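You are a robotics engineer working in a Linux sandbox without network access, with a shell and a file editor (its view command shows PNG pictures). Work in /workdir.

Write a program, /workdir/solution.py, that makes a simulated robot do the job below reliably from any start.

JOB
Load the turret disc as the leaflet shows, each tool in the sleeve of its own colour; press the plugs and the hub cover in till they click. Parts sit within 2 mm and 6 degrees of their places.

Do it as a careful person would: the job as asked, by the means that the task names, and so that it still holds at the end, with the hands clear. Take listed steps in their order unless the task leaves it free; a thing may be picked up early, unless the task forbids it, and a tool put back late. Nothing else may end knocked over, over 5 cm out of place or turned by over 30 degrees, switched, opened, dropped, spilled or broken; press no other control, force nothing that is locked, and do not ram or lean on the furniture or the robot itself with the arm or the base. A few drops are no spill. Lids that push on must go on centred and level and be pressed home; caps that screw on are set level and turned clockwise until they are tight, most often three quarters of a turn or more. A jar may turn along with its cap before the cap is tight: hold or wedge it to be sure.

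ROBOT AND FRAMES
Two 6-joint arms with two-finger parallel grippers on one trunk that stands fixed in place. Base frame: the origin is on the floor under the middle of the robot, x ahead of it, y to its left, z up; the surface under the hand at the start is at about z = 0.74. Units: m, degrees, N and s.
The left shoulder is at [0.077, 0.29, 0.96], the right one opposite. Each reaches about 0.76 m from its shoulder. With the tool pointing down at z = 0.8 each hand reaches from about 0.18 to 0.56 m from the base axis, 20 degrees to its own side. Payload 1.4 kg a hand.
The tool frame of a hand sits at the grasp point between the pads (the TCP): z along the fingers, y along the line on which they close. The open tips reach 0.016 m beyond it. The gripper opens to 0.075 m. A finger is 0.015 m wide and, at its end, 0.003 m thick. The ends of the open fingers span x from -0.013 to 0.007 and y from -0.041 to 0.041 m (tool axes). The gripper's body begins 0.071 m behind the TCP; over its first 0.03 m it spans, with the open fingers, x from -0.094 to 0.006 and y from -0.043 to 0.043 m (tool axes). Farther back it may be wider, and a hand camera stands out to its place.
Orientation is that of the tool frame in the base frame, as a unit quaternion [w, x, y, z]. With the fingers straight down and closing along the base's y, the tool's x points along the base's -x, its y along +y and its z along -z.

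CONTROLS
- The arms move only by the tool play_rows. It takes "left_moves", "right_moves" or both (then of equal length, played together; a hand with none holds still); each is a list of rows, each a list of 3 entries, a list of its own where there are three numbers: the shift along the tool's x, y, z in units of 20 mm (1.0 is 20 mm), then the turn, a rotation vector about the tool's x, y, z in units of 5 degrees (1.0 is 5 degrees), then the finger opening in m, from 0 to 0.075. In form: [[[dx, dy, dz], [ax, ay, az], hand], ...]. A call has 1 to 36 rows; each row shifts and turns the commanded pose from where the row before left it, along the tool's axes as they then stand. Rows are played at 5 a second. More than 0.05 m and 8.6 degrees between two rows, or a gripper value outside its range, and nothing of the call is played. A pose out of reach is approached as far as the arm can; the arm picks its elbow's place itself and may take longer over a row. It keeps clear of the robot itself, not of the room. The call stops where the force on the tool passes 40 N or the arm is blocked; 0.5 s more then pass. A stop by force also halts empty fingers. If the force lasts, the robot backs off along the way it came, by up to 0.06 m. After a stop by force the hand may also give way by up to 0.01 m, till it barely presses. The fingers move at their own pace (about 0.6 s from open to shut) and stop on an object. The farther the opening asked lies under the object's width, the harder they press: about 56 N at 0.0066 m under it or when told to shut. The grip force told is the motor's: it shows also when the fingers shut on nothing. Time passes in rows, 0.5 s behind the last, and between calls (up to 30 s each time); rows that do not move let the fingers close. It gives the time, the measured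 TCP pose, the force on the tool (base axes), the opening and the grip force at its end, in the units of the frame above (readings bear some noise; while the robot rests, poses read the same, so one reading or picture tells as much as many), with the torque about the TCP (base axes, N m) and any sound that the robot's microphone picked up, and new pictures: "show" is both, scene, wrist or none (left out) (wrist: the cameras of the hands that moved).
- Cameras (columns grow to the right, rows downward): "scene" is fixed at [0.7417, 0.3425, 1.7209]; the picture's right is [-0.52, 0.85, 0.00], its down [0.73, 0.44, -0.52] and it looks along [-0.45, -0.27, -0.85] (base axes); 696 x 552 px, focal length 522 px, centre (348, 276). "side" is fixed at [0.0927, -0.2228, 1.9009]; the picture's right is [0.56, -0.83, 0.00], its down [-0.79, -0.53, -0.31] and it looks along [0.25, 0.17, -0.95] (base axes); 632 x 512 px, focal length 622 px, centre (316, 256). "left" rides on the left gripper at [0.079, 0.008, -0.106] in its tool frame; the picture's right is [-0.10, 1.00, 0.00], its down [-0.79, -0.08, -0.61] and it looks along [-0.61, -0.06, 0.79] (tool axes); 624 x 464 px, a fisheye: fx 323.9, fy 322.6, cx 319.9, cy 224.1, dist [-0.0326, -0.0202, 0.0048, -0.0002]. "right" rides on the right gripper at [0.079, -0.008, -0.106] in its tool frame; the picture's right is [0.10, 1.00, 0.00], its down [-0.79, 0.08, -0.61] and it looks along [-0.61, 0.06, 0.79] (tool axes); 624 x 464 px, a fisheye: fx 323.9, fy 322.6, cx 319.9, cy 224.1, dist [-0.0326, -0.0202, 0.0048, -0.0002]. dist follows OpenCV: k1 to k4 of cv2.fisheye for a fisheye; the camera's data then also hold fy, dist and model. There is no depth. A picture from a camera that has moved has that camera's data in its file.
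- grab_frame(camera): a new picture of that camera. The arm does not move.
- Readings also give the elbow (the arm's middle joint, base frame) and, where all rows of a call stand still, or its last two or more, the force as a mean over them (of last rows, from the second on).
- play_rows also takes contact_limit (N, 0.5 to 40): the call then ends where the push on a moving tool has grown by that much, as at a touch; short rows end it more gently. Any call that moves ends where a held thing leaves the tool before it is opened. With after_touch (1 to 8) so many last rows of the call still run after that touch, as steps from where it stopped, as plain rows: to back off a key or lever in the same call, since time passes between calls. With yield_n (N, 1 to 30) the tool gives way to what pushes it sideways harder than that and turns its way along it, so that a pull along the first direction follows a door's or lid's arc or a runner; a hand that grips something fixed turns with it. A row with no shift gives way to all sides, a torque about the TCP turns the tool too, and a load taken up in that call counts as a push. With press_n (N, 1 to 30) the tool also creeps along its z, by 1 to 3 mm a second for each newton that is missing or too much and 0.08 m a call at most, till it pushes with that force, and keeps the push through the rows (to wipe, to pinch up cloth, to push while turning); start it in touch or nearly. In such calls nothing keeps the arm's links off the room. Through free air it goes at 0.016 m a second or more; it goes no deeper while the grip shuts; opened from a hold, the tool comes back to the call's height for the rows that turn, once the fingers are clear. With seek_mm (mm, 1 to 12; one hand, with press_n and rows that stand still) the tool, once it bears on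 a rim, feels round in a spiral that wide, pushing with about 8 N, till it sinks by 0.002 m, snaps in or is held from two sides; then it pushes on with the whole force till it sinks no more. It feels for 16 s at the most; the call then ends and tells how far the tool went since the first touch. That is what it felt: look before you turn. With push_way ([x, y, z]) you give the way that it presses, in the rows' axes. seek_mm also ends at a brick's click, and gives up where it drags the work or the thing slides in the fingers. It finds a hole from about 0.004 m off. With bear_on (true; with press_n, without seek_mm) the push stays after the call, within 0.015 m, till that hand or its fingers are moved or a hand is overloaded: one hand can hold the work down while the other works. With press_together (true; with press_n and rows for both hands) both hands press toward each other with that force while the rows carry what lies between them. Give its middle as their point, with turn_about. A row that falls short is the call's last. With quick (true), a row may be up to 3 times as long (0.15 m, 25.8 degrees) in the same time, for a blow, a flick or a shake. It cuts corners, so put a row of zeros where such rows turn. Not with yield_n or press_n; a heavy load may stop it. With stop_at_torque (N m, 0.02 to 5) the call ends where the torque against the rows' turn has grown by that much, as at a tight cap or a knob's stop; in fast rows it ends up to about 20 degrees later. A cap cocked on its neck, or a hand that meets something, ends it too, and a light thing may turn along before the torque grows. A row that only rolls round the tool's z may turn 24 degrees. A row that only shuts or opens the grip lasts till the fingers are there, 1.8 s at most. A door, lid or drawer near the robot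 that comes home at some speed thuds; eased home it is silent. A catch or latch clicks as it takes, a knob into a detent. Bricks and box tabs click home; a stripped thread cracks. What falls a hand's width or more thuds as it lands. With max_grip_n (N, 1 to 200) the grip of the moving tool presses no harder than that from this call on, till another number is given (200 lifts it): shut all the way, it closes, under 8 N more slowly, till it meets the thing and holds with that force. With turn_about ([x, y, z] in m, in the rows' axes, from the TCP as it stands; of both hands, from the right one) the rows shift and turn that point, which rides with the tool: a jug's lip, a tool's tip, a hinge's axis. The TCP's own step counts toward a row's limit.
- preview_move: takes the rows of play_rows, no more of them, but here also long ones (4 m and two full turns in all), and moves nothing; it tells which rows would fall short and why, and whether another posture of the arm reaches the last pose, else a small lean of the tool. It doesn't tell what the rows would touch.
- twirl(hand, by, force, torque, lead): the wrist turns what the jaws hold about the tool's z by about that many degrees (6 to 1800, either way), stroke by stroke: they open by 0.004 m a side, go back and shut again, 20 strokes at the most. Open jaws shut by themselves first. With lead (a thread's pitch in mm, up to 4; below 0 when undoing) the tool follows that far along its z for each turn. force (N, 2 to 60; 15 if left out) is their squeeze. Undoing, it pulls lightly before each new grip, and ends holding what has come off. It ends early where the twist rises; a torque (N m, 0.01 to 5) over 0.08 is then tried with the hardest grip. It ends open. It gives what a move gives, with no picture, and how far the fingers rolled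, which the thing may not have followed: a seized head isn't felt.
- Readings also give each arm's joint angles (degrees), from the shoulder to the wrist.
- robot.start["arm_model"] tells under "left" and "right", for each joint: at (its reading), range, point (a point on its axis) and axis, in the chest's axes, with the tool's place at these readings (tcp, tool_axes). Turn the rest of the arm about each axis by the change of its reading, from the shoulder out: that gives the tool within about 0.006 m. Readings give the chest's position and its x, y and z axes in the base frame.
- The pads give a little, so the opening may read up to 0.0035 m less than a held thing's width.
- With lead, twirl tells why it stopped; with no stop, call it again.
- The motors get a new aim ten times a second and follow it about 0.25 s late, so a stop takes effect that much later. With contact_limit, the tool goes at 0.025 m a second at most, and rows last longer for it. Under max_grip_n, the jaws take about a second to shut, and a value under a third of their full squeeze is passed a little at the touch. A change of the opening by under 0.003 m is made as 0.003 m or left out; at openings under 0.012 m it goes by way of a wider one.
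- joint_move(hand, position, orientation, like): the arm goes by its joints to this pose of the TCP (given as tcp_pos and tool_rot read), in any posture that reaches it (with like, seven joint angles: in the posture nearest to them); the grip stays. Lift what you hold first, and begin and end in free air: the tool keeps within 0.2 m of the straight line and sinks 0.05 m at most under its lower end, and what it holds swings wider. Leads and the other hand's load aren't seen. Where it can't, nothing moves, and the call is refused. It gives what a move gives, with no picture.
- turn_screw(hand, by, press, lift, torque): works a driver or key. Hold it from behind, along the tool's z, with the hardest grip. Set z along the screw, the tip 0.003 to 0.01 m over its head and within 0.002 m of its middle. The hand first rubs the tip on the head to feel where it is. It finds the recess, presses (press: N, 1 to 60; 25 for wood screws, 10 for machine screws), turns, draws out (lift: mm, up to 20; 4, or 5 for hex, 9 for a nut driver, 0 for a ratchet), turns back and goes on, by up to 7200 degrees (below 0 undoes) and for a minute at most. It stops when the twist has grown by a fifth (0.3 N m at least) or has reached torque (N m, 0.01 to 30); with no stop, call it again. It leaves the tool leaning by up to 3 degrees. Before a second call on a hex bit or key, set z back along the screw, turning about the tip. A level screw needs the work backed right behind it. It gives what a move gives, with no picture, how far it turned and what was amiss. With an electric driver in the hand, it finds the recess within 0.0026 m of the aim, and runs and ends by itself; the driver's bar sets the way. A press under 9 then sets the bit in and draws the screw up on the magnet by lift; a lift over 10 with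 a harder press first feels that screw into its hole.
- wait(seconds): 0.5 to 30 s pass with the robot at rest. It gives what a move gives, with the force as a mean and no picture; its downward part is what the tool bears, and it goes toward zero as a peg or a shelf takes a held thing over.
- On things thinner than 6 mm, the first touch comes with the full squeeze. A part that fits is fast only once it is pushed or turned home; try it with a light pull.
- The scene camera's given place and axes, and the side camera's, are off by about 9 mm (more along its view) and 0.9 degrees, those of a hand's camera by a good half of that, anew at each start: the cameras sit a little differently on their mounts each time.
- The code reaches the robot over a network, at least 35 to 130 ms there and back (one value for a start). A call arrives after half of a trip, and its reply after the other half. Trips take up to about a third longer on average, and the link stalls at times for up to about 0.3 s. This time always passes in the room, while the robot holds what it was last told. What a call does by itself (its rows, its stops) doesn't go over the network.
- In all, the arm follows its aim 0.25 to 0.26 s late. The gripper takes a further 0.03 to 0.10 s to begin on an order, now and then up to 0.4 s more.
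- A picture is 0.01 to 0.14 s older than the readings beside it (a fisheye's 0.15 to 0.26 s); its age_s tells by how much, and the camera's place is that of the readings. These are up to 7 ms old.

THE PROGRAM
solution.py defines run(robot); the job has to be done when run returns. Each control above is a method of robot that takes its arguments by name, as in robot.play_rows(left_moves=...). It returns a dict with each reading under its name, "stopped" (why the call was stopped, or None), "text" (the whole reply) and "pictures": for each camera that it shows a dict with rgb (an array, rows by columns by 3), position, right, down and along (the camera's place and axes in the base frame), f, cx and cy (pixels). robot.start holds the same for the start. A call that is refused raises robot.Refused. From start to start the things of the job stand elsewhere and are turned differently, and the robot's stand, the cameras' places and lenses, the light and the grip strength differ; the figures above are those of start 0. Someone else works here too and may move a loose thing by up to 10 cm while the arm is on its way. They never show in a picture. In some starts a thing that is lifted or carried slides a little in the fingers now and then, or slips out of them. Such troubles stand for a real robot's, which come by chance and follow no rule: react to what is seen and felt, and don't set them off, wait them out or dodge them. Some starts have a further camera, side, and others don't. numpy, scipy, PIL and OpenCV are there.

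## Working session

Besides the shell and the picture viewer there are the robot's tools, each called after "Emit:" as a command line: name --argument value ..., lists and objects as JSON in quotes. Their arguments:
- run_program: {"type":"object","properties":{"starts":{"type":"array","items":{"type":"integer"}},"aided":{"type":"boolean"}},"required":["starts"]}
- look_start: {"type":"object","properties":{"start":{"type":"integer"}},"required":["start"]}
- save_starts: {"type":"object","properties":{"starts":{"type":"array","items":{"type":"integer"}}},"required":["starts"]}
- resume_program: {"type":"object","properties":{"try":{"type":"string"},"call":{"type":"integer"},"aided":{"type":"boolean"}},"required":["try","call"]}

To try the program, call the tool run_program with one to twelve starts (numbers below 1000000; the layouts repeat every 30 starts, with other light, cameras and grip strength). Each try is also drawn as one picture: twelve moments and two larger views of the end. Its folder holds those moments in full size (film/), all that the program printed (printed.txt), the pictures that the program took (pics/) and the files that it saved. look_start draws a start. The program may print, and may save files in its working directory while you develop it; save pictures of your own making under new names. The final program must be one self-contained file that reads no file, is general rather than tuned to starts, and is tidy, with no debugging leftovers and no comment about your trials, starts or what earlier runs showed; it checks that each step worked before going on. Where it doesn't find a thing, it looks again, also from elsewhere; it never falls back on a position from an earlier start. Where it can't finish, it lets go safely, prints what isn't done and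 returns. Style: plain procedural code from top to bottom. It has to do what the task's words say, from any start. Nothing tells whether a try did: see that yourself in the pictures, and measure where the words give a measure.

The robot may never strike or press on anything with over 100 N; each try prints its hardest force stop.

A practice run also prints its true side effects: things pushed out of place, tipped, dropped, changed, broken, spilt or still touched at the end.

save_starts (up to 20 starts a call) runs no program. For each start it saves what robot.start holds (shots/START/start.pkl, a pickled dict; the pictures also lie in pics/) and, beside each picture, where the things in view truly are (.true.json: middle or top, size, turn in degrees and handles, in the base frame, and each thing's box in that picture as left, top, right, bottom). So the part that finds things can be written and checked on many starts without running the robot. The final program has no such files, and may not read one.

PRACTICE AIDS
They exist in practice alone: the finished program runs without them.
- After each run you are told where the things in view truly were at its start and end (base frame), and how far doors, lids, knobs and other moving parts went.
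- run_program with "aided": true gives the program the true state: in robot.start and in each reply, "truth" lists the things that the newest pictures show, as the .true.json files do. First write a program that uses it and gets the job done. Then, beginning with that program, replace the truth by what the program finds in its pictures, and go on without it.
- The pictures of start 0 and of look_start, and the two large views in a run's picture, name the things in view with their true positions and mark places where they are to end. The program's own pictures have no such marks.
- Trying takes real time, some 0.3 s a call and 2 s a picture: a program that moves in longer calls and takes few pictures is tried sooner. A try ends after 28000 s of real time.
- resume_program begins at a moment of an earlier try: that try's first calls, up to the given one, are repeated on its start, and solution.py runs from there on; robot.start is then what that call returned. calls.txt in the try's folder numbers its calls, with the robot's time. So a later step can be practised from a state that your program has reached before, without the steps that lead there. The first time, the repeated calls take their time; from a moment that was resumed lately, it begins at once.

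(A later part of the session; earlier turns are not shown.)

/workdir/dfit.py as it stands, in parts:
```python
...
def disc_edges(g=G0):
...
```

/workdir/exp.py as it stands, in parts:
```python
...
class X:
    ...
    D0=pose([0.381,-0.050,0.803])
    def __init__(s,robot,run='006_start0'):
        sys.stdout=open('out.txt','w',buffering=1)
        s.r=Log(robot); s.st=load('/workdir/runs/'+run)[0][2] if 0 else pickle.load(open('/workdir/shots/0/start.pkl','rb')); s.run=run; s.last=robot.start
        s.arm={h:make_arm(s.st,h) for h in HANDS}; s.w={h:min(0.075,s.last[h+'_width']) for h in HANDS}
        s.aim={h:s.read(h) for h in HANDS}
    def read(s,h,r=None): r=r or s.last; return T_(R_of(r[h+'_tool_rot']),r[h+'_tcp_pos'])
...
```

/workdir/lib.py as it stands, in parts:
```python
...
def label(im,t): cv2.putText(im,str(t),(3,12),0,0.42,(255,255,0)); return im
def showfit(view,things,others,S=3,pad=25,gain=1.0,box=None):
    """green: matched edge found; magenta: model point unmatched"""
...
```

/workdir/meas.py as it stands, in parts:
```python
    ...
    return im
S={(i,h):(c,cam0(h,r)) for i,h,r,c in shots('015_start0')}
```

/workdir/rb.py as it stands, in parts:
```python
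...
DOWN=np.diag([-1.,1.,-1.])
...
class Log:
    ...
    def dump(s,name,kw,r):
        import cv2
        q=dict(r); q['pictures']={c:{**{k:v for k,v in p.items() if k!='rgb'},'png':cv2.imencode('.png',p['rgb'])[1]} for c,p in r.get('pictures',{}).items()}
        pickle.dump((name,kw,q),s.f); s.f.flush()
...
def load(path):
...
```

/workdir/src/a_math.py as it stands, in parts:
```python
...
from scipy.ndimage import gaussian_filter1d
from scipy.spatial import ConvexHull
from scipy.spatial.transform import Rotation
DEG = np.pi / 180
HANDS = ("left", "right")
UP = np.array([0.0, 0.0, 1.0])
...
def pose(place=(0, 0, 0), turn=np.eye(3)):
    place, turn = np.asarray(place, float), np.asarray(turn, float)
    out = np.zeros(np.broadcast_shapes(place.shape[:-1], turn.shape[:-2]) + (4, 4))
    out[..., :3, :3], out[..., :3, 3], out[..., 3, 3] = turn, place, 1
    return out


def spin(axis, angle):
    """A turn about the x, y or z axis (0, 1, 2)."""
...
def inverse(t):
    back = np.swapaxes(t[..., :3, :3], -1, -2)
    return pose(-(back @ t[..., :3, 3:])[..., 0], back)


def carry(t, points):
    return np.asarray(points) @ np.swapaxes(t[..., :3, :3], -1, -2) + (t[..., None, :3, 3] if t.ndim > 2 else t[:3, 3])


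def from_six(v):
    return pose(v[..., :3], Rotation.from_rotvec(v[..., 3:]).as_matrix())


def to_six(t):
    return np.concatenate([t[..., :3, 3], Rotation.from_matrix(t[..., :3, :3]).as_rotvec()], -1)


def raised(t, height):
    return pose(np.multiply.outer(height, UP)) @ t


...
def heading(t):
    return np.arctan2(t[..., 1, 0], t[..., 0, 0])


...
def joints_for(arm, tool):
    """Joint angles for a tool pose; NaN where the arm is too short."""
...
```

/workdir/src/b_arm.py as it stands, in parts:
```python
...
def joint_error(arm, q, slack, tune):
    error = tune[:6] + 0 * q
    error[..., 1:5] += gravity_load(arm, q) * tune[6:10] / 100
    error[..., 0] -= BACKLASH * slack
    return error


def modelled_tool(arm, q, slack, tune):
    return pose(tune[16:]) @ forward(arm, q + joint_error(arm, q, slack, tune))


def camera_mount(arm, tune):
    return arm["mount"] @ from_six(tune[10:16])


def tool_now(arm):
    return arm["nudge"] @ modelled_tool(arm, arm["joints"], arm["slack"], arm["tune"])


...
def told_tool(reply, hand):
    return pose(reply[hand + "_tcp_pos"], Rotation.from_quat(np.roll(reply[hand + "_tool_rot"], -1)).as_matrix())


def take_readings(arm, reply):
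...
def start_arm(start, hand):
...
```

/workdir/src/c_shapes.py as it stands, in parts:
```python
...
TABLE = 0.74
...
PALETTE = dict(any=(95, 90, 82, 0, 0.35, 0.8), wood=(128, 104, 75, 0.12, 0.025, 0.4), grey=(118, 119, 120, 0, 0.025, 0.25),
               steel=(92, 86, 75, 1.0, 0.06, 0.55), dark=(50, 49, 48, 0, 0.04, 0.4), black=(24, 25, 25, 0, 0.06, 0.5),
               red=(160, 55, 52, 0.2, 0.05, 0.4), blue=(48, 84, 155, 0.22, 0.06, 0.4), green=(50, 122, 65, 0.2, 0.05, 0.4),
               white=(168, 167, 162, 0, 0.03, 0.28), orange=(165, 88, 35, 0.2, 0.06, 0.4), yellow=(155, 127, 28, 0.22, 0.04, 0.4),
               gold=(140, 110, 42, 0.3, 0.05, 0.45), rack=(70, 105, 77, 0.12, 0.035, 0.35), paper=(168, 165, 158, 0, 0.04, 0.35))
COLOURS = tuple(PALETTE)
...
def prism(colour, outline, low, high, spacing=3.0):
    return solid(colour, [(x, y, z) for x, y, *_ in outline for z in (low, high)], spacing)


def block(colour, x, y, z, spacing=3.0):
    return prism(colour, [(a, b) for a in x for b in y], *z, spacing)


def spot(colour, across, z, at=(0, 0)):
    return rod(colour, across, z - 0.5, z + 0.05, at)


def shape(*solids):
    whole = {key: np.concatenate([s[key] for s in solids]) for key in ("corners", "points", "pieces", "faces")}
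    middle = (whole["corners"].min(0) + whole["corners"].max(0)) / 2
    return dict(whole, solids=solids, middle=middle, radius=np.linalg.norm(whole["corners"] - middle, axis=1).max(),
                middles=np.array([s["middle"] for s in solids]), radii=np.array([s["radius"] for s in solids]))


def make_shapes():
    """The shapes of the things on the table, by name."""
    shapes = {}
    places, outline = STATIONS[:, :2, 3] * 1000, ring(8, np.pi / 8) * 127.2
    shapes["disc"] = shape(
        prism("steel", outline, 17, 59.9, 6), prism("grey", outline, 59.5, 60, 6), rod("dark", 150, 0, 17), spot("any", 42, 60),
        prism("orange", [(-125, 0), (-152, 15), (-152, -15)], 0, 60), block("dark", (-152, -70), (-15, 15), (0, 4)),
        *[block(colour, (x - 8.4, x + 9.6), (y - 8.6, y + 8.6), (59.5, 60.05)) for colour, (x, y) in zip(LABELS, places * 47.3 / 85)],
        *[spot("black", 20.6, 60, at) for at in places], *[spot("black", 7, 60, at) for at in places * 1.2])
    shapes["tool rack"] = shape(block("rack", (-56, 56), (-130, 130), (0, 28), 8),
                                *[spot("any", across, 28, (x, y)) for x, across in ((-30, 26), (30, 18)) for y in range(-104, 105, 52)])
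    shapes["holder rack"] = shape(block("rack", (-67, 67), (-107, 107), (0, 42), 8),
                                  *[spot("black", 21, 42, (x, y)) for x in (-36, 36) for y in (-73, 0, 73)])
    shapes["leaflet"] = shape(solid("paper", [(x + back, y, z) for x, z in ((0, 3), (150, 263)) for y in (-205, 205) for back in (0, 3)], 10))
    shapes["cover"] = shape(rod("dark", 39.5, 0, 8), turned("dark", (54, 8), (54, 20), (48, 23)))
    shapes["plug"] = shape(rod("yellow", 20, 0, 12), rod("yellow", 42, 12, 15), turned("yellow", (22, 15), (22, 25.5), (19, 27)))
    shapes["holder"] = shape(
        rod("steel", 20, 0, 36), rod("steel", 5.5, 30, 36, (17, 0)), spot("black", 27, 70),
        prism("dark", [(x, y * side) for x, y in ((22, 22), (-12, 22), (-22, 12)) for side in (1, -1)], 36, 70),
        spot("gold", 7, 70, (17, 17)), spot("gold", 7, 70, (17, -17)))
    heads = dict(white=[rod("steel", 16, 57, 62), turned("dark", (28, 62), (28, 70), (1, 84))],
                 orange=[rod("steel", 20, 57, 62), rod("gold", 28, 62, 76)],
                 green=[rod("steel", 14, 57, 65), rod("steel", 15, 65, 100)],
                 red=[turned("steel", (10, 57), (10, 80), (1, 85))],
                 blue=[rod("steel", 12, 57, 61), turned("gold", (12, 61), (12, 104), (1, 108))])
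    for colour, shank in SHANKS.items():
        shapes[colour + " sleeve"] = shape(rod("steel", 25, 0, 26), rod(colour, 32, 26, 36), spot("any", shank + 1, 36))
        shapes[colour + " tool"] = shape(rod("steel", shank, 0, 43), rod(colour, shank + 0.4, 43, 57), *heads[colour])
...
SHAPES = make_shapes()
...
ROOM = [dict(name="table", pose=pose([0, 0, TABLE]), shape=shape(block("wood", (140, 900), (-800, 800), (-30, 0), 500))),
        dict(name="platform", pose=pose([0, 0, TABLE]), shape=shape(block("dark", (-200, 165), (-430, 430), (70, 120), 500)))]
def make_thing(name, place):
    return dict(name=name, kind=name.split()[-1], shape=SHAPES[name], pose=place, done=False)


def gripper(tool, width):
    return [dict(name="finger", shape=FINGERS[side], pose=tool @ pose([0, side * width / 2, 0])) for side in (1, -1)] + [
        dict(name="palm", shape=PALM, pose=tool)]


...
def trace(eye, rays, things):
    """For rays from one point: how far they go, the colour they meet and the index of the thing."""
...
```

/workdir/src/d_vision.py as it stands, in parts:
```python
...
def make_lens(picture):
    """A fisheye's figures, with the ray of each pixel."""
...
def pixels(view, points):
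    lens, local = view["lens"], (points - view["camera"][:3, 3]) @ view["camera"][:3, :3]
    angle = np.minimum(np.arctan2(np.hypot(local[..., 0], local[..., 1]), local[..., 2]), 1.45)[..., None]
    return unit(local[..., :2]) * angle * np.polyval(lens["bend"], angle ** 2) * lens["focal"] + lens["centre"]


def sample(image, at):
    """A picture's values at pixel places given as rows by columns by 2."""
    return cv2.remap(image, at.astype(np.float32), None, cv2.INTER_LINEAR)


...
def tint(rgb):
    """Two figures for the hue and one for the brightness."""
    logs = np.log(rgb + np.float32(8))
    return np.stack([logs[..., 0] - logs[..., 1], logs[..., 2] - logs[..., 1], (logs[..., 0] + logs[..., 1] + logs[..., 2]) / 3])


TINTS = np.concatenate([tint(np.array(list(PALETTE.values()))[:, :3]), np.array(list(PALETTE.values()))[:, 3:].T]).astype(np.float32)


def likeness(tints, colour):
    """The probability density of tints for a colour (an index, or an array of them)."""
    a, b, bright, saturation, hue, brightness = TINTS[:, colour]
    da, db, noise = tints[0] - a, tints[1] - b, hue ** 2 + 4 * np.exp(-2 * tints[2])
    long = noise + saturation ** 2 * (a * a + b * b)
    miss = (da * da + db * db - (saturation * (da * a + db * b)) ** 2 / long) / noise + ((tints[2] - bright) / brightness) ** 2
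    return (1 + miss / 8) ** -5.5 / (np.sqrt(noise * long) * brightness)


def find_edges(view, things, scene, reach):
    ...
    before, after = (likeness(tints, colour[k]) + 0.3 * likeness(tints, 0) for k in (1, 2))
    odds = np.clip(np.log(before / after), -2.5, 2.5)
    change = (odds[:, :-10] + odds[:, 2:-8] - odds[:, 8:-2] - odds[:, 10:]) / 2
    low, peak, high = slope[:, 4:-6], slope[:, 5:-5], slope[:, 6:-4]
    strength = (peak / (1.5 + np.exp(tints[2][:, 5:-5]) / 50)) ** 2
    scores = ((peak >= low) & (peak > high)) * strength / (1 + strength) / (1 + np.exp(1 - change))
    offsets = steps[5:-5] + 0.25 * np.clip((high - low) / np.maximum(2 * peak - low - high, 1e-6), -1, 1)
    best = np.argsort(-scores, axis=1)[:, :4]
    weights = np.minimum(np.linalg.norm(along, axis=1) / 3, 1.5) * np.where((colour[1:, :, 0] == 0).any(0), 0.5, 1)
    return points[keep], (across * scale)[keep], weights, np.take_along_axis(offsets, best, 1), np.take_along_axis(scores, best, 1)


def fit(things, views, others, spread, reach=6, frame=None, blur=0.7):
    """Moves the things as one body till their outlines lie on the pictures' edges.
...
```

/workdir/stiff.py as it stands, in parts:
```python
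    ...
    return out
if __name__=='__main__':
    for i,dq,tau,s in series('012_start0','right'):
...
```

View /workdir/v/m.png

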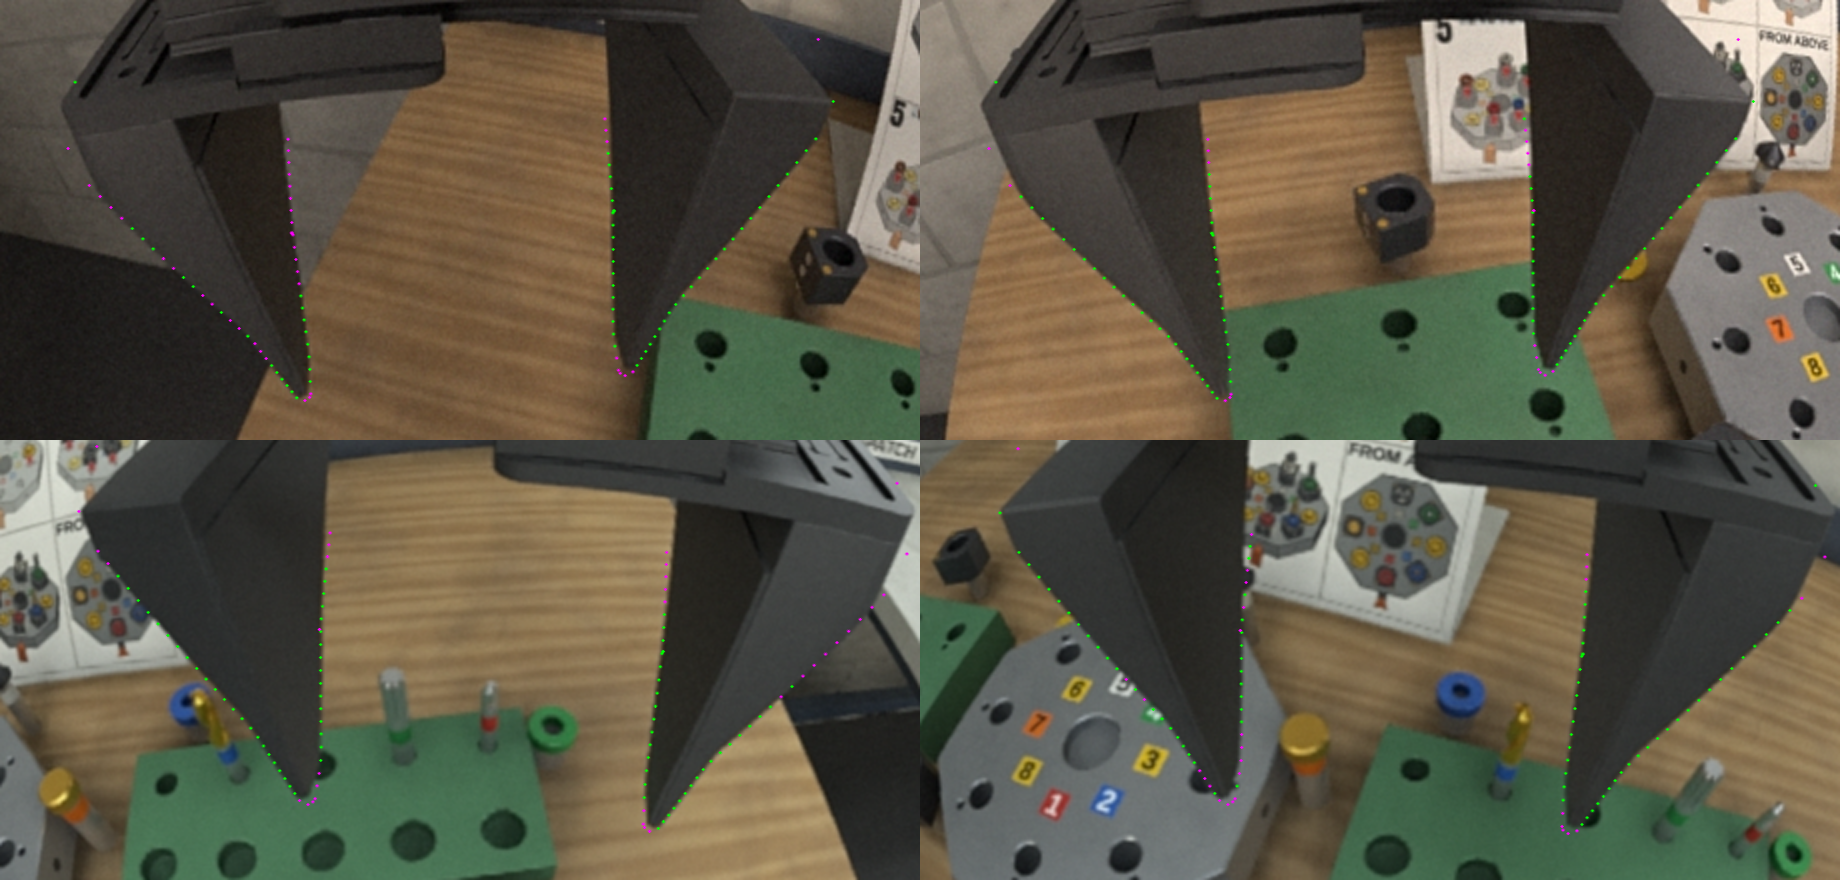

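```bash
cd /workdir; cat >> src/d_vision.py <<'E'


def support(tints, colour, behind):
    """How much rather the tints are of this colour than of what would show without the thing, from -1 to 1."""
    other = likeness(tints, 0)
    odds = np.clip(np.log((likeness(tints, colour) + 0.03 * other) / (likeness(tints, behind) + 0.5 * other)) / 2, -1, 1)
    return np.where((behind == 0) | (behind == COLOURS.index("paper")), np.minimum(odds, 0.2), odds)


def agreement(thing, views, others):
    """How well the thing's colours show where it should be seen (-1 to 1), and the area seen in multiples of its own."""
    total = area = 0.0
    for view in views:
        eye, rim = view["camera"][:3, 3], pixels(view, carry(thing["pose"], thing["shape"]["corners"]))
        low, high = np.maximum(rim.min(0), 0).astype(int), np.maximum(rim.max(0) + 1, 0).astype(int)
        stride = int(1 + np.sqrt(np.prod(high - low)) / 45)
        box = slice(low[1], high[1], stride), slice(low[0], high[0], stride)
        valid = view["lens"]["valid"][box] > 0
        rays = view["lens"]["rays"][box][valid] @ view["camera"][:3, :3].T
        far, colour, owner = trace(eye, rays, [thing])
        behind_far, behind, _ = trace(eye, rays[owner == 0], [t for t in others + view["hand"] if t is not thing])
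        seen = np.nonzero(owner == 0)[0][behind_far > far[owner == 0]]
        weights = np.where(colour[seen] == COLOURS.index("steel"), 0.15, 1.0) * (colour[seen] > 0) * (far[seen] * stride / 324) ** 2
        weights *= min(1, 0.3 / np.linalg.norm(eye - thing["pose"][:3, 3])) ** 2
        total += weights @ support(tint(view["rgb"][box][valid][seen] * view["lens"]["gain"]), colour[seen], behind[behind_far > far[owner == 0]])
        area += weights.sum()
    own = thing["shape"]["area"]
    return total / (area + 0.15 * own), area / own


def make_chart(views, others, low, high, cell=0.004):
    """A grid over a part of the table, on which the pictures' evidence is gathered when it is asked for."""
    grid = np.stack(np.meshgrid(*[np.arange(a, b, cell) for a, b in zip(low, high)], [0.0], indexing="ij"), -1)[:, :, 0]
    chart = dict(grid=grid, cell=cell, layers={}, views=[])
    for view in views:
        rays = view["lens"]["rays"][::2, ::2]
        far, behind, _ = trace(view["camera"][:3, 3], rays.reshape(-1, 3) @ view["camera"][:3, :3].T, others + view["hand"])
        far = cv2.erode(far.reshape(rays.shape[:2]).astype(np.float32) * view["lens"]["valid"][::2, ::2], np.ones((3, 3)))
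        chart["views"].append((view, far, behind.reshape(far.shape).astype(np.uint8)))
    return chart


def layer(chart, colour, height):
    """The mean evidence for a colour at a height over each cell."""
    if (colour, height) not in chart["layers"]:
        points, total, count = (chart["grid"] + height * UP).astype(np.float32), 0, 0.5
        for view, far, behind in chart["views"]:
            at, distance = pixels(view, points), np.linalg.norm(points - view["camera"][:3, 3], axis=2)
            weights = (sample(far, at / 2) > distance - 0.003) * np.minimum(1, 0.3 / distance) ** 2
            tints = tint(cv2.blur(view["rgb"], (3, 3))[::2, ::2] * view["lens"]["gain"].astype(np.float32))
            total, count = total + weights * sample(support(tints, colour, behind), at / 2), count + weights
        chart["layers"][colour, height] = (total / count).astype(np.float32)
    return chart["layers"][colour, height]


def sweep(chart, form, stance, turns, count):
    """The likeliest poses for a shape in this stance, from marks just inside and outside its coloured solids."""
    marks = []
    for part in form["solids"]:
        if COLOURS[part["colour"]] not in form["unmarked"]:
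            spokes = part["corners"][::max(1, len(part["corners"]) // 16)] - part["middle"]
            half = np.abs(spokes).max(0)
            inset = np.minimum(0.5, 0.005 / half)
            for factor, weight in ((1 - inset, 1.0), (1 + 1.5 * np.minimum(1, 0.005 / half) * [1, 1, 0], -0.4)):
                marks += [(part["colour"], point, weight) for point in carry(stance, part["middle"] + spokes * factor)]
    scores, size = [], chart["grid"].shape[1::-1]
    for turn in turns:
        total = 0
        for colour, point, weight in marks:
            x, y, z = carry(spin(2, turn), point)
            values = layer(chart, colour, round(z / 0.006) * 0.006)
            moved = cv2.warpAffine(values, np.array([[1, 0, -y / chart["cell"]], [0, 1, -x / chart["cell"]]]), size, borderValue=-0.3)
            total = total + weight * (moved if weight > 0 else np.maximum(moved, 0))
        scores.append(total * 2 / len(marks))
    best, which = np.max(scores, 0), np.argmax(scores, 0)
    peaks = np.argwhere((best == cv2.dilate(best, np.ones((7, 7)))) & (best > 0))
    return [pose(chart["grid"][i, j]) @ spin(2, turns[which[i, j]]) @ stance for i, j in sorted(peaks, key=lambda p: -best[tuple(p)])[:count]]
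E
python - <<'E'
s=open('/workdir/src/c_shapes.py').read()
s=s.replace('''def shape(*solids):
    whole''','''def shape(*solids, unmarked=("any", "steel", "black")):
    """Solids that belong together. The unmarked colours are left out when the shape is searched for."""
    whole''')
s=s.replace('''                middles=np.array''','''                unmarked=unmarked, area=sum(s["radius"] ** 2 * 2 for s in solids if COLOURS[s["colour"]] not in unmarked),
                middles=np.array''')
s=s.replace('''        prism("orange", [(-125, 0), (-152, 15), (-152, -15)], 0, 60), block("dark", (-152, -70), (-15, 15), (0, 4)),
''','')
s=s.replace('''for at in places * 1.2])
''','''for at in places * 1.2],
        unmarked=("any", "steel", "black", "grey", "dark"))
    shapes["pointer"] = shape(prism("orange", [(-125, 0), (-152, 15), (-152, -15)], 0, 60), block("dark", (-152, -70), (-15, 15), (0, 4)))
''')
s=s.replace('''spot("gold", 7, 70, (17, -17)))''','''spot("gold", 7, 70, (17, -17)), unmarked=("steel", "black", "gold"))''')
open('/workdir/src/c_shapes.py','w').write(s)
E
cat > src/e_calib.py <<'E'


# ---------------------------------------------------------------- learning how far the arms are off

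def make_view(arm, picture):
    if "lens" not in arm:
        arm["lens"] = make_lens(picture)
    view = dict(arm=arm, lens=arm["lens"], rgb=picture["rgb"], joints=arm["joints"], slack=arm["slack"], width=arm["width"])
    return place_view(view, tool_now(arm))


def place_view(view, tool):
    view.update(tool=tool, camera=tool @ camera_mount(view["arm"], view["arm"]["tune"]), hand=gripper(tool, view["width"]))
    return view


def balance(views):
    """Sets a camera's colour gains so that the table's wood has its usual colour."""
    table = np.stack(np.meshgrid(np.linspace(0.22, 0.6, 30), np.linspace(-0.5, 0.5, 60), [TABLE]), -1)[:, :, 0]
    rgb = np.concatenate([sample(view["rgb"], pixels(view, table)).reshape(-1, 3) for view in views]).astype(float)
    wood = rgb[(rgb[:, 0] > 1.35 * rgb[:, 2]) & (rgb[:, 0] > 1.08 * rgb[:, 1]) & (rgb[:, 0] > 60)]
    ratios = np.median(wood / wood[:, 1:2], 0)
    views[0]["lens"]["gain"] = np.array(PALETTE["wood"][:3]) / ratios / np.median(wood[:, 1])


def whitener(information, shift, turn):
    """Turns a pose's error into standard deviations, allowing for this much error that no picture reveals."""
    spread = np.linalg.inv(information + np.eye(6)) + np.diag([shift] * 3 + [turn] * 3) ** 2
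    return np.linalg.cholesky(np.linalg.inv(spread)).T


def note_disc(view, disc, result):
    """Keeps where the disc was seen from the camera."""
    view["arm"]["fixes"].append((view["joints"], view["slack"], inverse(disc["pose"]) @ view["camera"],
                                 whitener(result["information"], 0.0005, 0.1 * DEG)))


def calibrate(job):
    """Fits both arms' errors and the disc's place to all that has been noted."""
    size = len(TUNE_MEAN)

    def misfit(values):
        disc = pose([*values[-3:-1], TABLE]) @ spin(2, values[-1])
        parts = []
        for arm, tune in zip(job["arms"], values[:-3].reshape(2, size)):
            parts.append((tune - TUNE_MEAN) / TUNE_SPREAD)
            mount = camera_mount(arm, tune)
            if arm["fixes"]:
                joints, slack, seen, whiten = (np.array(x) for x in zip(*arm["fixes"]))
                errors = (whiten @ to_six(seen @ inverse(modelled_tool(arm, joints, slack, tune) @ mount) @ disc)[..., None])[..., 0]
                parts.append((errors / (1 + (errors ** 2).sum(1, keepdims=True) / 25) ** 0.35).ravel())
            parts += [whiten @ to_six(seen @ inverse(mount)) for seen, whiten in arm["finger_fixes"]]
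        return np.concatenate(parts)

    disc = job["disc"]["pose"]
    first = np.concatenate([arm["tune"] for arm in job["arms"]] + [[*disc[:2, 3], heading(disc)]])
    values = least_squares(misfit, first, x_scale=np.r_[TUNE_SPREAD, TUNE_SPREAD, 0.01, 0.01, 0.01], max_nfev=15).x
    for arm, tune in zip(job["arms"], values[:-3].reshape(2, size)):
        arm["tune"] = tune
    job["disc"]["pose"] = pose([*values[-3:-1], TABLE]) @ spin(2, values[-1])


def spot_disc(view, low, high):
    """Searches one picture for the disc; notes and returns it if it is there."""
    chart = make_chart([view], ROOM[:1], low, high)
    for place in sweep(chart, SHAPES["disc"], raised(np.eye(4), TABLE), np.arange(-15, 16, 5) * DEG, 1):
        disc = make_thing("disc", place)
        for reach in (14, 6):
            result = fit([disc], [view], ROOM, [0.02] * 3 + [4 * DEG] * 3, reach, raised(disc["pose"], 0.06))
        if result["share"] > 0.5 and result["amount"] > 120:
            note_disc(view, disc, fit([disc], [view], ROOM, [0.02] * 3 + [4 * DEG] * 3, 3))
            return disc
E
sed -i 's/^from scipy.spatial import ConvexHull/from scipy.optimize import least_squares\nfrom scipy.spatial import ConvexHull/' src/a_math.py
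cat >> lib.py <<'E'
def replay(run):
    """job with views from a logged run (uncalibrated)"""
    L=load('/workdir/runs/'+run); st=L[0][2]
    if 'arm_model' not in st: raise Exception('resumed run')
    job=dict(arms=[start_arm(st,h) for h in HANDS],views=[])
    for i,(n,kw,r) in enumerate(L):
        if 'left_tcp_pos' not in r: continue
        for a in job['arms']:
            if i: take_readings(a,r)
            if a['hand'] in r['pictures']: job['views'].append(dict(make_view(a,r['pictures'][a['hand']]),i=i))
    for a in job['arms']:
        vs=[v for v in job['views'] if v['arm'] is a]; balance(vs)
    return job
def replace_views(job):
    for v in job['views']: place_view(v,modelled_tool(v['arm'],v['joints'],v['slack'],v['arm']['tune']))
def fix_errors(job):
    for a in job['arms']:
        for q,s,seen,wh in a['fixes']:
            e=to_six(seen@inverse(modelled_tool(a,q,s,a['tune'])@camera_mount(a,a['tune']))@job['disc']['pose']); yield a['hand'][0],np.r_[e[:3]*1000,e[3:]/DEG],np.linalg.norm(wh@e)
E
cat > t1.py <<'E'
from lib import *
for s in (0,2,7,8,14,17):
    job=replay('015_start%d'%s); t=time.time(); out=[]
    for v in job['views']:
        d=spot_disc(v,(0.2,-0.35),(0.66,0.3))
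        if d: job['disc']=d; out.append(v['i'])
    t1=time.time(); calibrate(job); E=list(fix_errors(job)); e=np.array([x[1] for x in E])
    print(s,out,'%.1f %.1f s'%(t1-t,time.time()-t1),job['disc']['pose'][:2,3],heading(job['disc']['pose'])/DEG,'rms',np.sqrt((e**2).mean(0)),np.round([x[2] for x in E],1))
E
python t1.py
```

```text
0 [0, 0, 4, 5, 6, 7, 8, 9, 14, 15, 16, 17, 18, 19] 4.7 0.8 s [ 0.381 -0.052] -0.000752804881232319 rms [0.572 0.681 1.348 0.339 0.369 0.119] [1.9 3.3 1.4 5.1 4.2 8.4 3.3 2.7 4.7 1.4 3.5 2.5 5.3 6.8]
2 [0, 0, 5, 6, 7, 8, 9, 14, 15, 16, 17, 18, 19] 4.3 0.7 s [ 0.413 -0.053] -0.5648531312304398 rms [0.44  0.688 1.042 0.251 0.276 0.141] [2.8 3.4 2.7 3.2 2.7 2.8 2.  5.2 2.4 3.7 5.7 2.5 3.2]
7 [0, 5, 6, 7, 8, 9, 14, 15, 16, 17, 18, 19, 20] 4.4 0.7 s [ 0.426 -0.096] -0.020656176578519706 rms [0.74  0.761 1.201 0.359 0.396 0.223] [3.4 3.7 6.2 5.6 4.1 3.3 6.4 3.3 4.8 4.4 3.8 3.7 4.9]
8 [0, 5, 6, 7, 8, 9, 14, 15, 16, 17, 18, 19] 4.3 0.7 s [0.38  0.042] -1.156574391208116 rms [0.471 0.839 1.558 0.392 0.361 0.112] [2.  4.8 6.5 2.4 2.8 2.3 4.7 2.4 6.6 3.  8.3 4.6]
14 [0, 0, 4, 5, 6, 7, 8, 9, 14, 15, 16, 17, 18, 19] 4.1 0.7 s [0.37  0.043] -1.3635122680635445 rms [0.416 0.448 1.181 0.293 0.314 0.063] [2.9 2.9 1.7 5.1 3.5 5.7 3.4 2.  3.5 1.5 4.9 2.3 7.  4. ]
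17 [0, 0, 5, 6, 7, 8, 9, 13, 14, 15, 16, 17, 18, 19, 20] 4.1 0.7 s [ 0.42  -0.204] -0.48673568403743417 rms [1.035 0.875 1.564 0.372 0.425 0.241] [1.  2.9 4.5 3.  3.2 4.6 1.7 7.7 4.  2.3 5.5 5.3 3.  2.8 6.4]
```

```bash
cd /workdir; cat > t2.py <<'E'
from lib import *
job=replay('007_start1'); job['views']=job['views'][::5]
for v in job['views']:
    d=spot_disc(v,(0.2,-0.35),(0.66,0.3))
    if d: job['disc']=d
calibrate(job); E=list(fix_errors(job)); e=np.array([x[1] for x in E])
print(len(E),len(job['views']),job['disc']['pose'][:2,3],'rms',np.sqrt((e**2).mean(0)),np.round([x[2] for x in E],1))
job=replay('015_start0'); ims=[]
for v in job['views']:
    d=spot_disc(v,(0.2,-0.35),(0.66,0.3))
    if d:
        job['disc']=d
        if v['i'] in (5,7,8,15,17,18): ims.append(label(showfit(v,[d],ROOM,2,6),v['i']))
calibrate(job)
for x in fix_errors(job): print(*x)
grid(ims,3)
E
python t2.py
```

```text
31 31 [0.426 0.053] rms [0.598 0.704 0.869 0.186 0.154 0.157] [2.4 2.  3.1 2.  1.7 1.5 1.5 1.5 2.6 2.5 1.7 1.6 1.6 2.2 3.  2.4 3.9 3.1 3.7 1.2 4.4 4.7 3.4 4.2 5.2 2.8 2.2 4.6 5.2 2.8 3.3]
l [-0.058  0.401  0.112 -0.081 -0.176  0.103] 1.8930916991254911
l [-0.809  0.846  2.845 -0.089  0.043 -0.175] 3.3318623821029014
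l [ 0.553  0.159 -0.259 -0.076 -0.108  0.005] 1.410590949451076
l [ 0.496 -0.685 -2.443  0.314 -0.41   0.088] 5.0601095815844275
l [-0.267  0.25  -0.121  0.497 -0.198  0.018] 4.203123440799211
l [ 0.367  0.715 -1.591  0.649 -0.733 -0.061] 8.38550483399756
l [ 0.186 -0.463  0.122  0.016 -0.535  0.068] 3.3498578216323263
r [ 0.34  -0.645 -0.249  0.042 -0.348 -0.043] 2.672988081497924
r [-0.056 -0.672  2.525 -0.163 -0.216 -0.33 ] 4.670588046578948
r [ 0.213  0.361 -0.328 -0.058 -0.142  0.062] 1.3985162700363962
r [-0.472  0.75  -1.18  -0.194 -0.143  0.108] 3.524237596568389
r [-0.572 -0.567  0.423 -0.237  0.073 -0.102] 2.500256235972754
r [ 1.181 -0.696 -0.726 -0.552 -0.216  0.006] 5.321074432221795
r [ 1.008  1.399 -0.322  0.628 -0.753 -0.07 ] 6.846476747065725
```

View /workdir/v/m.png

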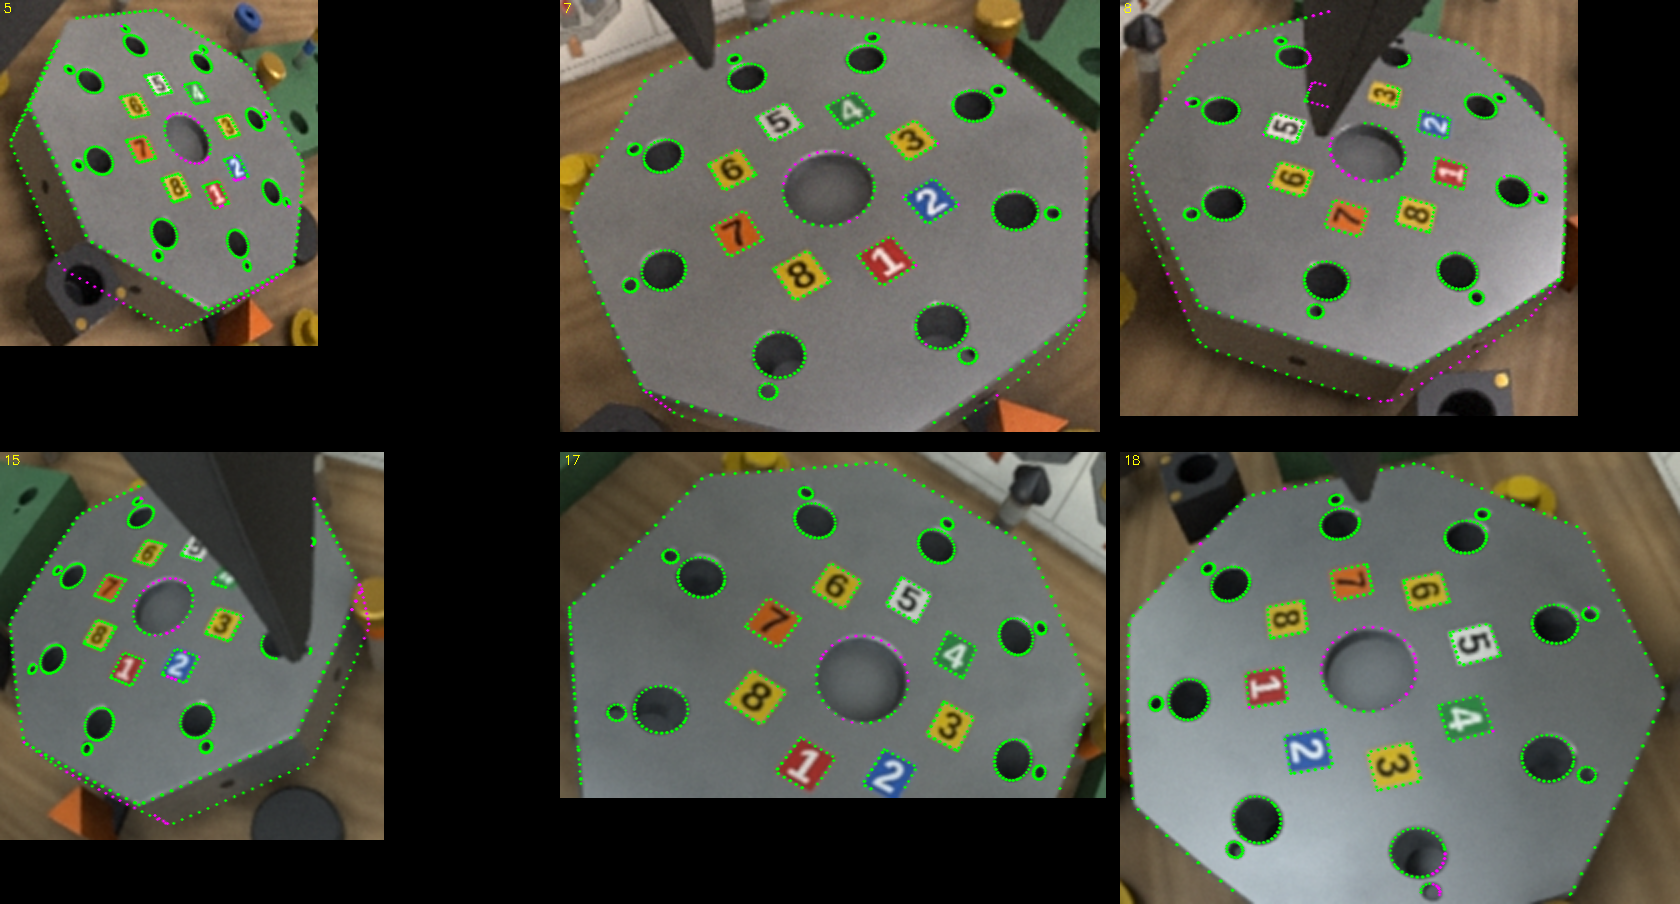

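```bash
cd /workdir; python - <<'E'
s=open('src/d_vision.py').read()
s=s.replace('''    weights = np.minimum(np.linalg.norm(along, axis=1) / 3, 1.5) * np.where((colour[1:, :, 0] == 0).any(0), 0.5, 1)
''','''    weights = np.minimum(np.linalg.norm(along, axis=1) / 3, 1.5) * TRUST[colour[1:, :, 0]].min(0)
''')
s=s.replace('''def likeness(''','''def likeness(''').replace('''.T]).astype(np.float32)
''','''.T]).astype(np.float32)
TRUST = np.array([dict(any=0.4, black=0.15, steel=0.6).get(colour, 1.0) for colour in COLOURS])
''')
open('src/d_vision.py','w').write(s)
E
cat > t2.py <<'E'
from lib import *
import lib
J=[]
for run,st in (('007_start1',5),('007_start3',5),('015_start0',1),('015_start8',1),('015_start14',1)):
    job=replay(run); job['views']=job['views'][::st]
    for v in job['views']:
        v['d']=spot_disc(v,(0.2,-0.35),(0.66,0.3))
        if v['d']: job['disc']=v['d']
    J.append(job)
def test(tag):
    o=[]
    for job in J:
        for a in job['arms']: a['fixes']=[]
        for v in job['views']:
            if v['d']:
                d=make_thing('disc',v['d']['pose']); 
                for k in range(2): r=fit([d],[v],ROOM,[0.02]*3+[4*DEG]*3,3)
                note_disc(v,d,r)
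        calibrate(job); E=list(fix_errors(job)); e=np.array([x[1] for x in E]); o.append('%.2f %.2f %.3f %.3f'%(np.sqrt((e[:,:2]**2).mean()),np.sqrt((e[:,2]**2).mean()),np.sqrt((e[:,3:5]**2).mean()),np.sqrt((e[:,5]**2).mean())))
    print(tag,' | '.join(o))
if __name__=='__main__':
  for b,s,a in ((0.15,0.6,0.4),(0.01,0.6,0.01),(0.01,0.05,0.01)):
    TRUST[COLOURS.index('black')]=b; TRUST[COLOURS.index('steel')]=s; TRUST[0]=a; test((b,s,a))
E
python t2.py
```

```text
(0.15, 0.6, 0.4) 0.69 0.85 0.187 0.165 | 0.48 0.44 0.138 0.145 | 0.63 1.20 0.352 0.170 | 0.74 1.44 0.409 0.151 | 0.43 1.10 0.302 0.077
(0.01, 0.6, 0.01) 0.79 0.86 0.273 0.165 | 2.02 5.53 0.732 0.194 | 2.15 3.96 0.710 1.608 | 3.60 1.64 0.715 0.242 | 7.15 2.45 0.802 0.836
(0.01, 0.05, 0.01) 0.74 0.71 0.252 0.180 | 2.51 3.28 0.843 1.064 | 3.02 3.05 1.187 1.585 | 2.47 1.92 0.883 0.239 | 6.82 2.81 0.792 0.236
```

```bash
cd /workdir; cat > t3.py <<'E'
from t2 import *
import t2
TRUST[COLOURS.index('black')]=0.01; TRUST[0]=0.01
t2.J[:]=J[2:3]; test(''); job=J[0]
for x in fix_errors(job): print(*x)
for v in job['views']:
    if v['d']:
        d=make_thing('disc',v['d']['pose']); r=fit([d],[v],ROOM,[0.02]*3+[4*DEG]*3,3); print(v['i'],r['share'],r['amount'],to_six(inverse(v['d']['pose'])@d['pose'])*1000,np.sqrt(np.diag(np.linalg.inv(r['information'])))*1000)
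E
python t3.py
```

```text
 0.65 1.19 0.358 0.200
l [-0.004  0.419  0.14  -0.162 -0.147  0.053] 1.935463516931439
l [-0.314  0.428  1.876  0.112 -0.068 -0.106] 2.5765917219765706
l [ 0.556  0.17  -0.276 -0.069 -0.108  0.056] 1.3470144786113663
l [ 0.801 -0.997 -2.559  0.301 -0.479  0.126] 4.7661898911305665
l [-0.33   0.327  0.137  0.427 -0.227  0.031] 3.5392544163073008
l [ 0.278  0.65  -1.666  0.593 -0.741 -0.192] 7.867670348650294
l [ 0.345 -0.676 -0.439 -0.066 -0.609  0.151] 3.260260010640172
r [ 0.359 -0.781 -0.071  0.087 -0.324  0.045] 2.617326931704522
r [ 0.098 -0.635  2.068 -0.318 -0.31  -0.589] 4.386516787087213
r [ 0.241  0.441 -0.515 -0.019 -0.113  0.159] 1.5511913579470047
r [-0.533  0.718 -0.891 -0.092 -0.063  0.124] 2.7005479062066304
r [-0.694 -0.519  0.722 -0.262  0.029 -0.159] 2.874394655384329
r [ 0.846 -0.574 -0.734 -0.349 -0.097  0.034] 3.5075924921537043
r [ 1.056  1.677 -0.555  0.738 -0.771 -0.223] 7.189040610139259
0 0.7932473436252133 467.3652731936734 [-0.024  0.029  0.057  0.444 -0.078  0.284] [0.203 0.236 0.28  2.206 2.195 2.116]
0 0.8046734617106256 471.40320891677743 [ 0.017  0.01   0.005 -0.009 -0.298 -0.817] [0.228 0.184 0.278 2.498 2.629 2.037]
4 0.7755537852405974 157.90981207390578 [-0.154  0.207  0.211  0.027  0.007 -0.082] [1.005 1.554 1.278 5.677 4.778 6.876]
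5 0.7884387429433831 373.5601240255228 [-0.026  0.037  0.07   0.064 -0.083 -0.154] [0.278 0.462 0.417 2.257 2.455 3.14 ]
6 0.7709307432026351 363.93012202278317 [-0.097  0.062  0.132  0.405  0.146 -0.477] [0.406 0.349 0.485 2.555 2.909 2.786]
7 0.8217079382460398 530.1129862468578 [ 0.02  -0.011  0.007  0.609  0.041 -0.055] [0.154 0.105 0.167 1.752 1.75  1.558]
8 0.7578178519172519 427.05630306907585 [0.014 0.056 0.082 0.563 0.385 0.809] [0.114 0.263 0.221 1.953 1.842 2.061]
9 0.803881484906436 291.70552449770145 [-0.139  0.238  0.281  0.678  0.778 -0.881] [0.261 0.517 0.458 2.291 2.895 2.861]
14 0.7285082281208074 250.36671023809376 [-0.073  0.046  0.108  1.099  0.364  1.023] [0.461 0.662 0.608 3.391 3.457 4.146]
15 0.7603558225179299 364.0831793278824 [ 0.007 -0.004  0.026  0.079 -0.546 -0.876] [0.244 0.343 0.376 2.535 3.273 2.702]
16 0.8024338033566897 450.1752915497639 [ 0.013  0.003 -0.008 -0.204 -0.736 -0.526] [0.219 0.169 0.262 2.378 2.592 2.027]
17 0.83299585406274 481.07864623801197 [ 0.014  0.007 -0.009  0.196 -0.092  0.017] [0.17  0.093 0.19  1.827 1.902 1.531]
18 0.817727409581402 500.0949785665314 [ 0.009 -0.007  0.057 -1.046 -0.367 -0.316] [0.088 0.161 0.169 1.901 1.779 1.466]
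19 0.13493551781893554 60.05949702019647 [ -0.687  -0.413  -0.799 -17.995  19.983  67.199] [0.546 0.706 0.771 6.54  7.381 4.652]
```

```bash
cd /workdir; sed -i "s/if v\['d'\]: job\['disc'\]=v\['d'\]/if v['d']: job['disc']=dict(v['d'])/" t2.py; cat > t3.py <<'E'
from t2 import *
import dfit
for b,s,a in ((0.15,0.6,0.4),(0.01,0.05,0.01)):
    TRUST[COLOURS.index('black')]=b; TRUST[COLOURS.index('steel')]=s; TRUST[0]=a; test((b,s,a))
E_=dfit.disc_edges(); o=[]
for job in J:
    for a in job['arms']: a['fixes']=[]
    for v in job['views']:
        if v['d']:
            l=v['lens']; c=dict(rgb=v['rgb'],f=l['focal'][0],fy=l['focal'][1],cx=l['centre'][0],cy=l['centre'][1],dist=l['bend'][:4][::-1])
            T=inverse(v['camera'])@raised(v['d']['pose'],0)@pose([0,0,0.06]); T=dfit.fit(c,T,*E_,rads=(3,2,2))[0]
            d=make_thing('disc',v['d']['pose']); r=fit([d],[v],ROOM,[0.02]*3+[4*DEG]*3,3); d['pose']=v['camera']@T@pose([0,0,-0.06]); note_disc(v,d,r)
    calibrate(job); E=list(fix_errors(job)); e=np.array([x[1] for x in E]); o.append('%.2f %.2f %.3f %.3f'%(np.sqrt((e[:,:2]**2).mean()),np.sqrt((e[:,2]**2).mean()),np.sqrt((e[:,3:5]**2).mean()),np.sqrt((e[:,5]**2).mean())))
print('old',' | '.join(o))
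E
python t3.py; grep -n "still\|play_rows" runs/007_start1/solution.py | head
```

```text
(0.15, 0.6, 0.4) 0.69 0.85 0.187 0.165 | 0.48 0.44 0.138 0.145 | 0.63 1.20 0.352 0.170 | 0.74 1.44 0.409 0.151 | 0.43 1.10 0.302 0.077
(0.01, 0.05, 0.01) 0.61 0.71 0.158 0.184 | 0.49 0.55 0.141 0.182 | 0.74 1.03 0.381 0.277 | 1.49 2.01 0.684 0.201 | 0.50 1.11 0.317 0.152
old 0.76 0.79 0.205 0.163 | 0.99 0.72 0.155 0.151 | 0.72 1.08 0.324 0.219 | 1.06 1.47 0.752 0.240 | 0.89 1.32 0.328 0.114
```

```bash
cd /workdir; cat > t4.py <<'E'
from lib import *
out={}
for run in ['006_start0','007_start1','007_start3']+['015_start%d'%s for s in (0,2,7,8,14,17)]:
    job=replay(run); L=load('/workdir/runs/'+run); F={h:[] for h in HANDS}; prev={}
    hist={h:[] for h in HANDS}
    arms={a['hand']:a for a in job['arms']}
    for i,(n,kw,r) in enumerate(L):
        for h in HANDS: hist[h].append(joints_for(arms[h],told_tool(r,h)) if 'left_tcp_pos' in r else hist[h][-1])
    for v in job['views'][::2 if run<'01' else 1]:
        d=spot_disc(v,(0.2,-0.35),(0.66,0.3))
        if d:
            h=v['arm']['hand']; q=np.array(hist[h][:v['i']+1]); s=np.zeros(6)
            for dq in np.diff(q,axis=0): s=np.clip(s+dq/(0.3*DEG),-1,1)
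            F[h].append(v['arm']['fixes'][-1]+(s,q[-1]-q[max(len(q)-2,0)],v['i'])); job['disc']=d
    for a in job['arms']: a.pop('lens')
    out[run]=(job['arms'],F,job['disc']['pose'])
pickle.dump(out,open('fixes.pkl','wb'))
E
python t4.py; cat > t5.py <<'E'
from lib import *
D=pickle.load(open('fixes.pkl','rb'))
TERMS=dict(foot=[0.005]*3,tilt=[0.01]*2,back=[0.003]*6,links=[0.003]*6,scale=[0.01],sag=[0.3,0.3,1,1],axes=[0.01]*8,cam=[0.01]*3,sin=[0.01]*12,last=[0.01]*6)
def solve(run,use):
    arms,F,disc=D[run]; ex=np.concatenate([np.zeros(0)]+[TERMS[k] for k in use]); n=19+len(ex)
    A=[[np.array(x) for x in zip(*F[a['hand']])] for a in arms]
    def errs(x):
        dp=pose([*x[-3:-1],TABLE])@spin(2,x[-1]); out=[]
        for a,(q,sl,seen,wh,s,dq,i),p in zip(arms,A,x[:-3].reshape(2,n)):
            tune=TUNE_MEAN+p[:19]*TUNE_SPREAD; e=p[19:]*ex; T={k:np.zeros(len(v)) for k,v in TERMS.items()}; o=0
            for k in use: T[k]=e[o:o+len(TERMS[k])]; o+=len(TERMS[k])
            tune[6:10]+=T['sag']; tune[13:16]+=T['cam']; a2=dict(a,links=a['links'].copy()); a2['links'][[0,1,2,2,3,4],[0,2,0,2,2,2]]+=T['links']
            qq=q+joint_error(a,q,sl,tune)+s*T['back']+np.sin(q)*T['sin'][:6]+(1-np.cos(q))*T['sin'][6:]+dq*T['last']
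            f=pose(a['base']+tune[16:]+T['foot'])@from_six(np.r_[0,0,0,T['tilt'],0])@spin(2,qq[:,0]); ax=T['axes']
            for k,axis in enumerate((1,1,1,0)): f=f@pose(a2['links'][k])@spin(2,ax[2*k])@spin(1-axis,ax[2*k+1])@spin(axis,qq[:,k+1])
            cam=f@spin(2,qq[:,5])@pose(a2['links'][4])@DOWN@camera_mount(a,tune)
            se=seen.copy(); se[:,:3,3]=(se[:,:3,3]-[0,0,0.06])*(1+T['scale'])+[0,0,0.06]
            e=to_six(se@inverse(cam)@dp); out.append((e,(wh@e[...,None])[...,0],i))
        return out
    def res(x): return np.concatenate([x[:-3]]+[(w/(1+(w**2).sum(1,keepdims=True)/25)**0.35).ravel() for e,w,i in errs(x)])
    x=least_squares(res,np.r_[np.zeros(2*n),disc[:2,3],0],x_scale=np.r_[np.ones(2*n),.01,.01,.01],max_nfev=12).x
    return errs(x),x[:-3].reshape(2,n),ex
if __name__=='__main__':
  for use in [()]+[(k,) for k in TERMS]:
    print('%-10s'%'+'.join(use),' '.join('%5.2f'%np.sqrt((np.concatenate([w for e,w,i in solve(run,use)[0]])**2).mean()) for run in D))
E
python t5.py
```

```text
            1.52  1.30  1.07  1.65  1.27  1.67  1.77  1.47  1.57
foot        1.52  1.30  1.07  1.63  1.24  1.66  1.75  1.42  1.56
tilt        1.23  0.98  0.97  1.12  0.91  1.06  1.11  0.85  0.99
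back        1.49  1.29  1.04  1.30  1.06  1.34  1.44  1.09  1.37
links       1.46  1.23  1.04  1.57  1.25  1.63  1.65  1.35  1.57
scale       1.51  1.30  1.05  1.63  1.28  1.66  1.67  1.40  1.58
sag         1.52  1.30  1.07  1.64  1.25  1.64  1.76  1.45  1.57
axes        1.38  1.18  1.00  1.48  1.20  1.61  1.62  1.30  1.54
cam         1.52  1.30  1.07  1.66  1.26  1.67  1.77  1.47  1.57
sin         1.41  1.23  0.97  1.59  1.16  1.56  1.73  1.39  1.48
last        1.46  1.27  1.01  1.43  1.13  1.50  1.65  1.32  1.49
```

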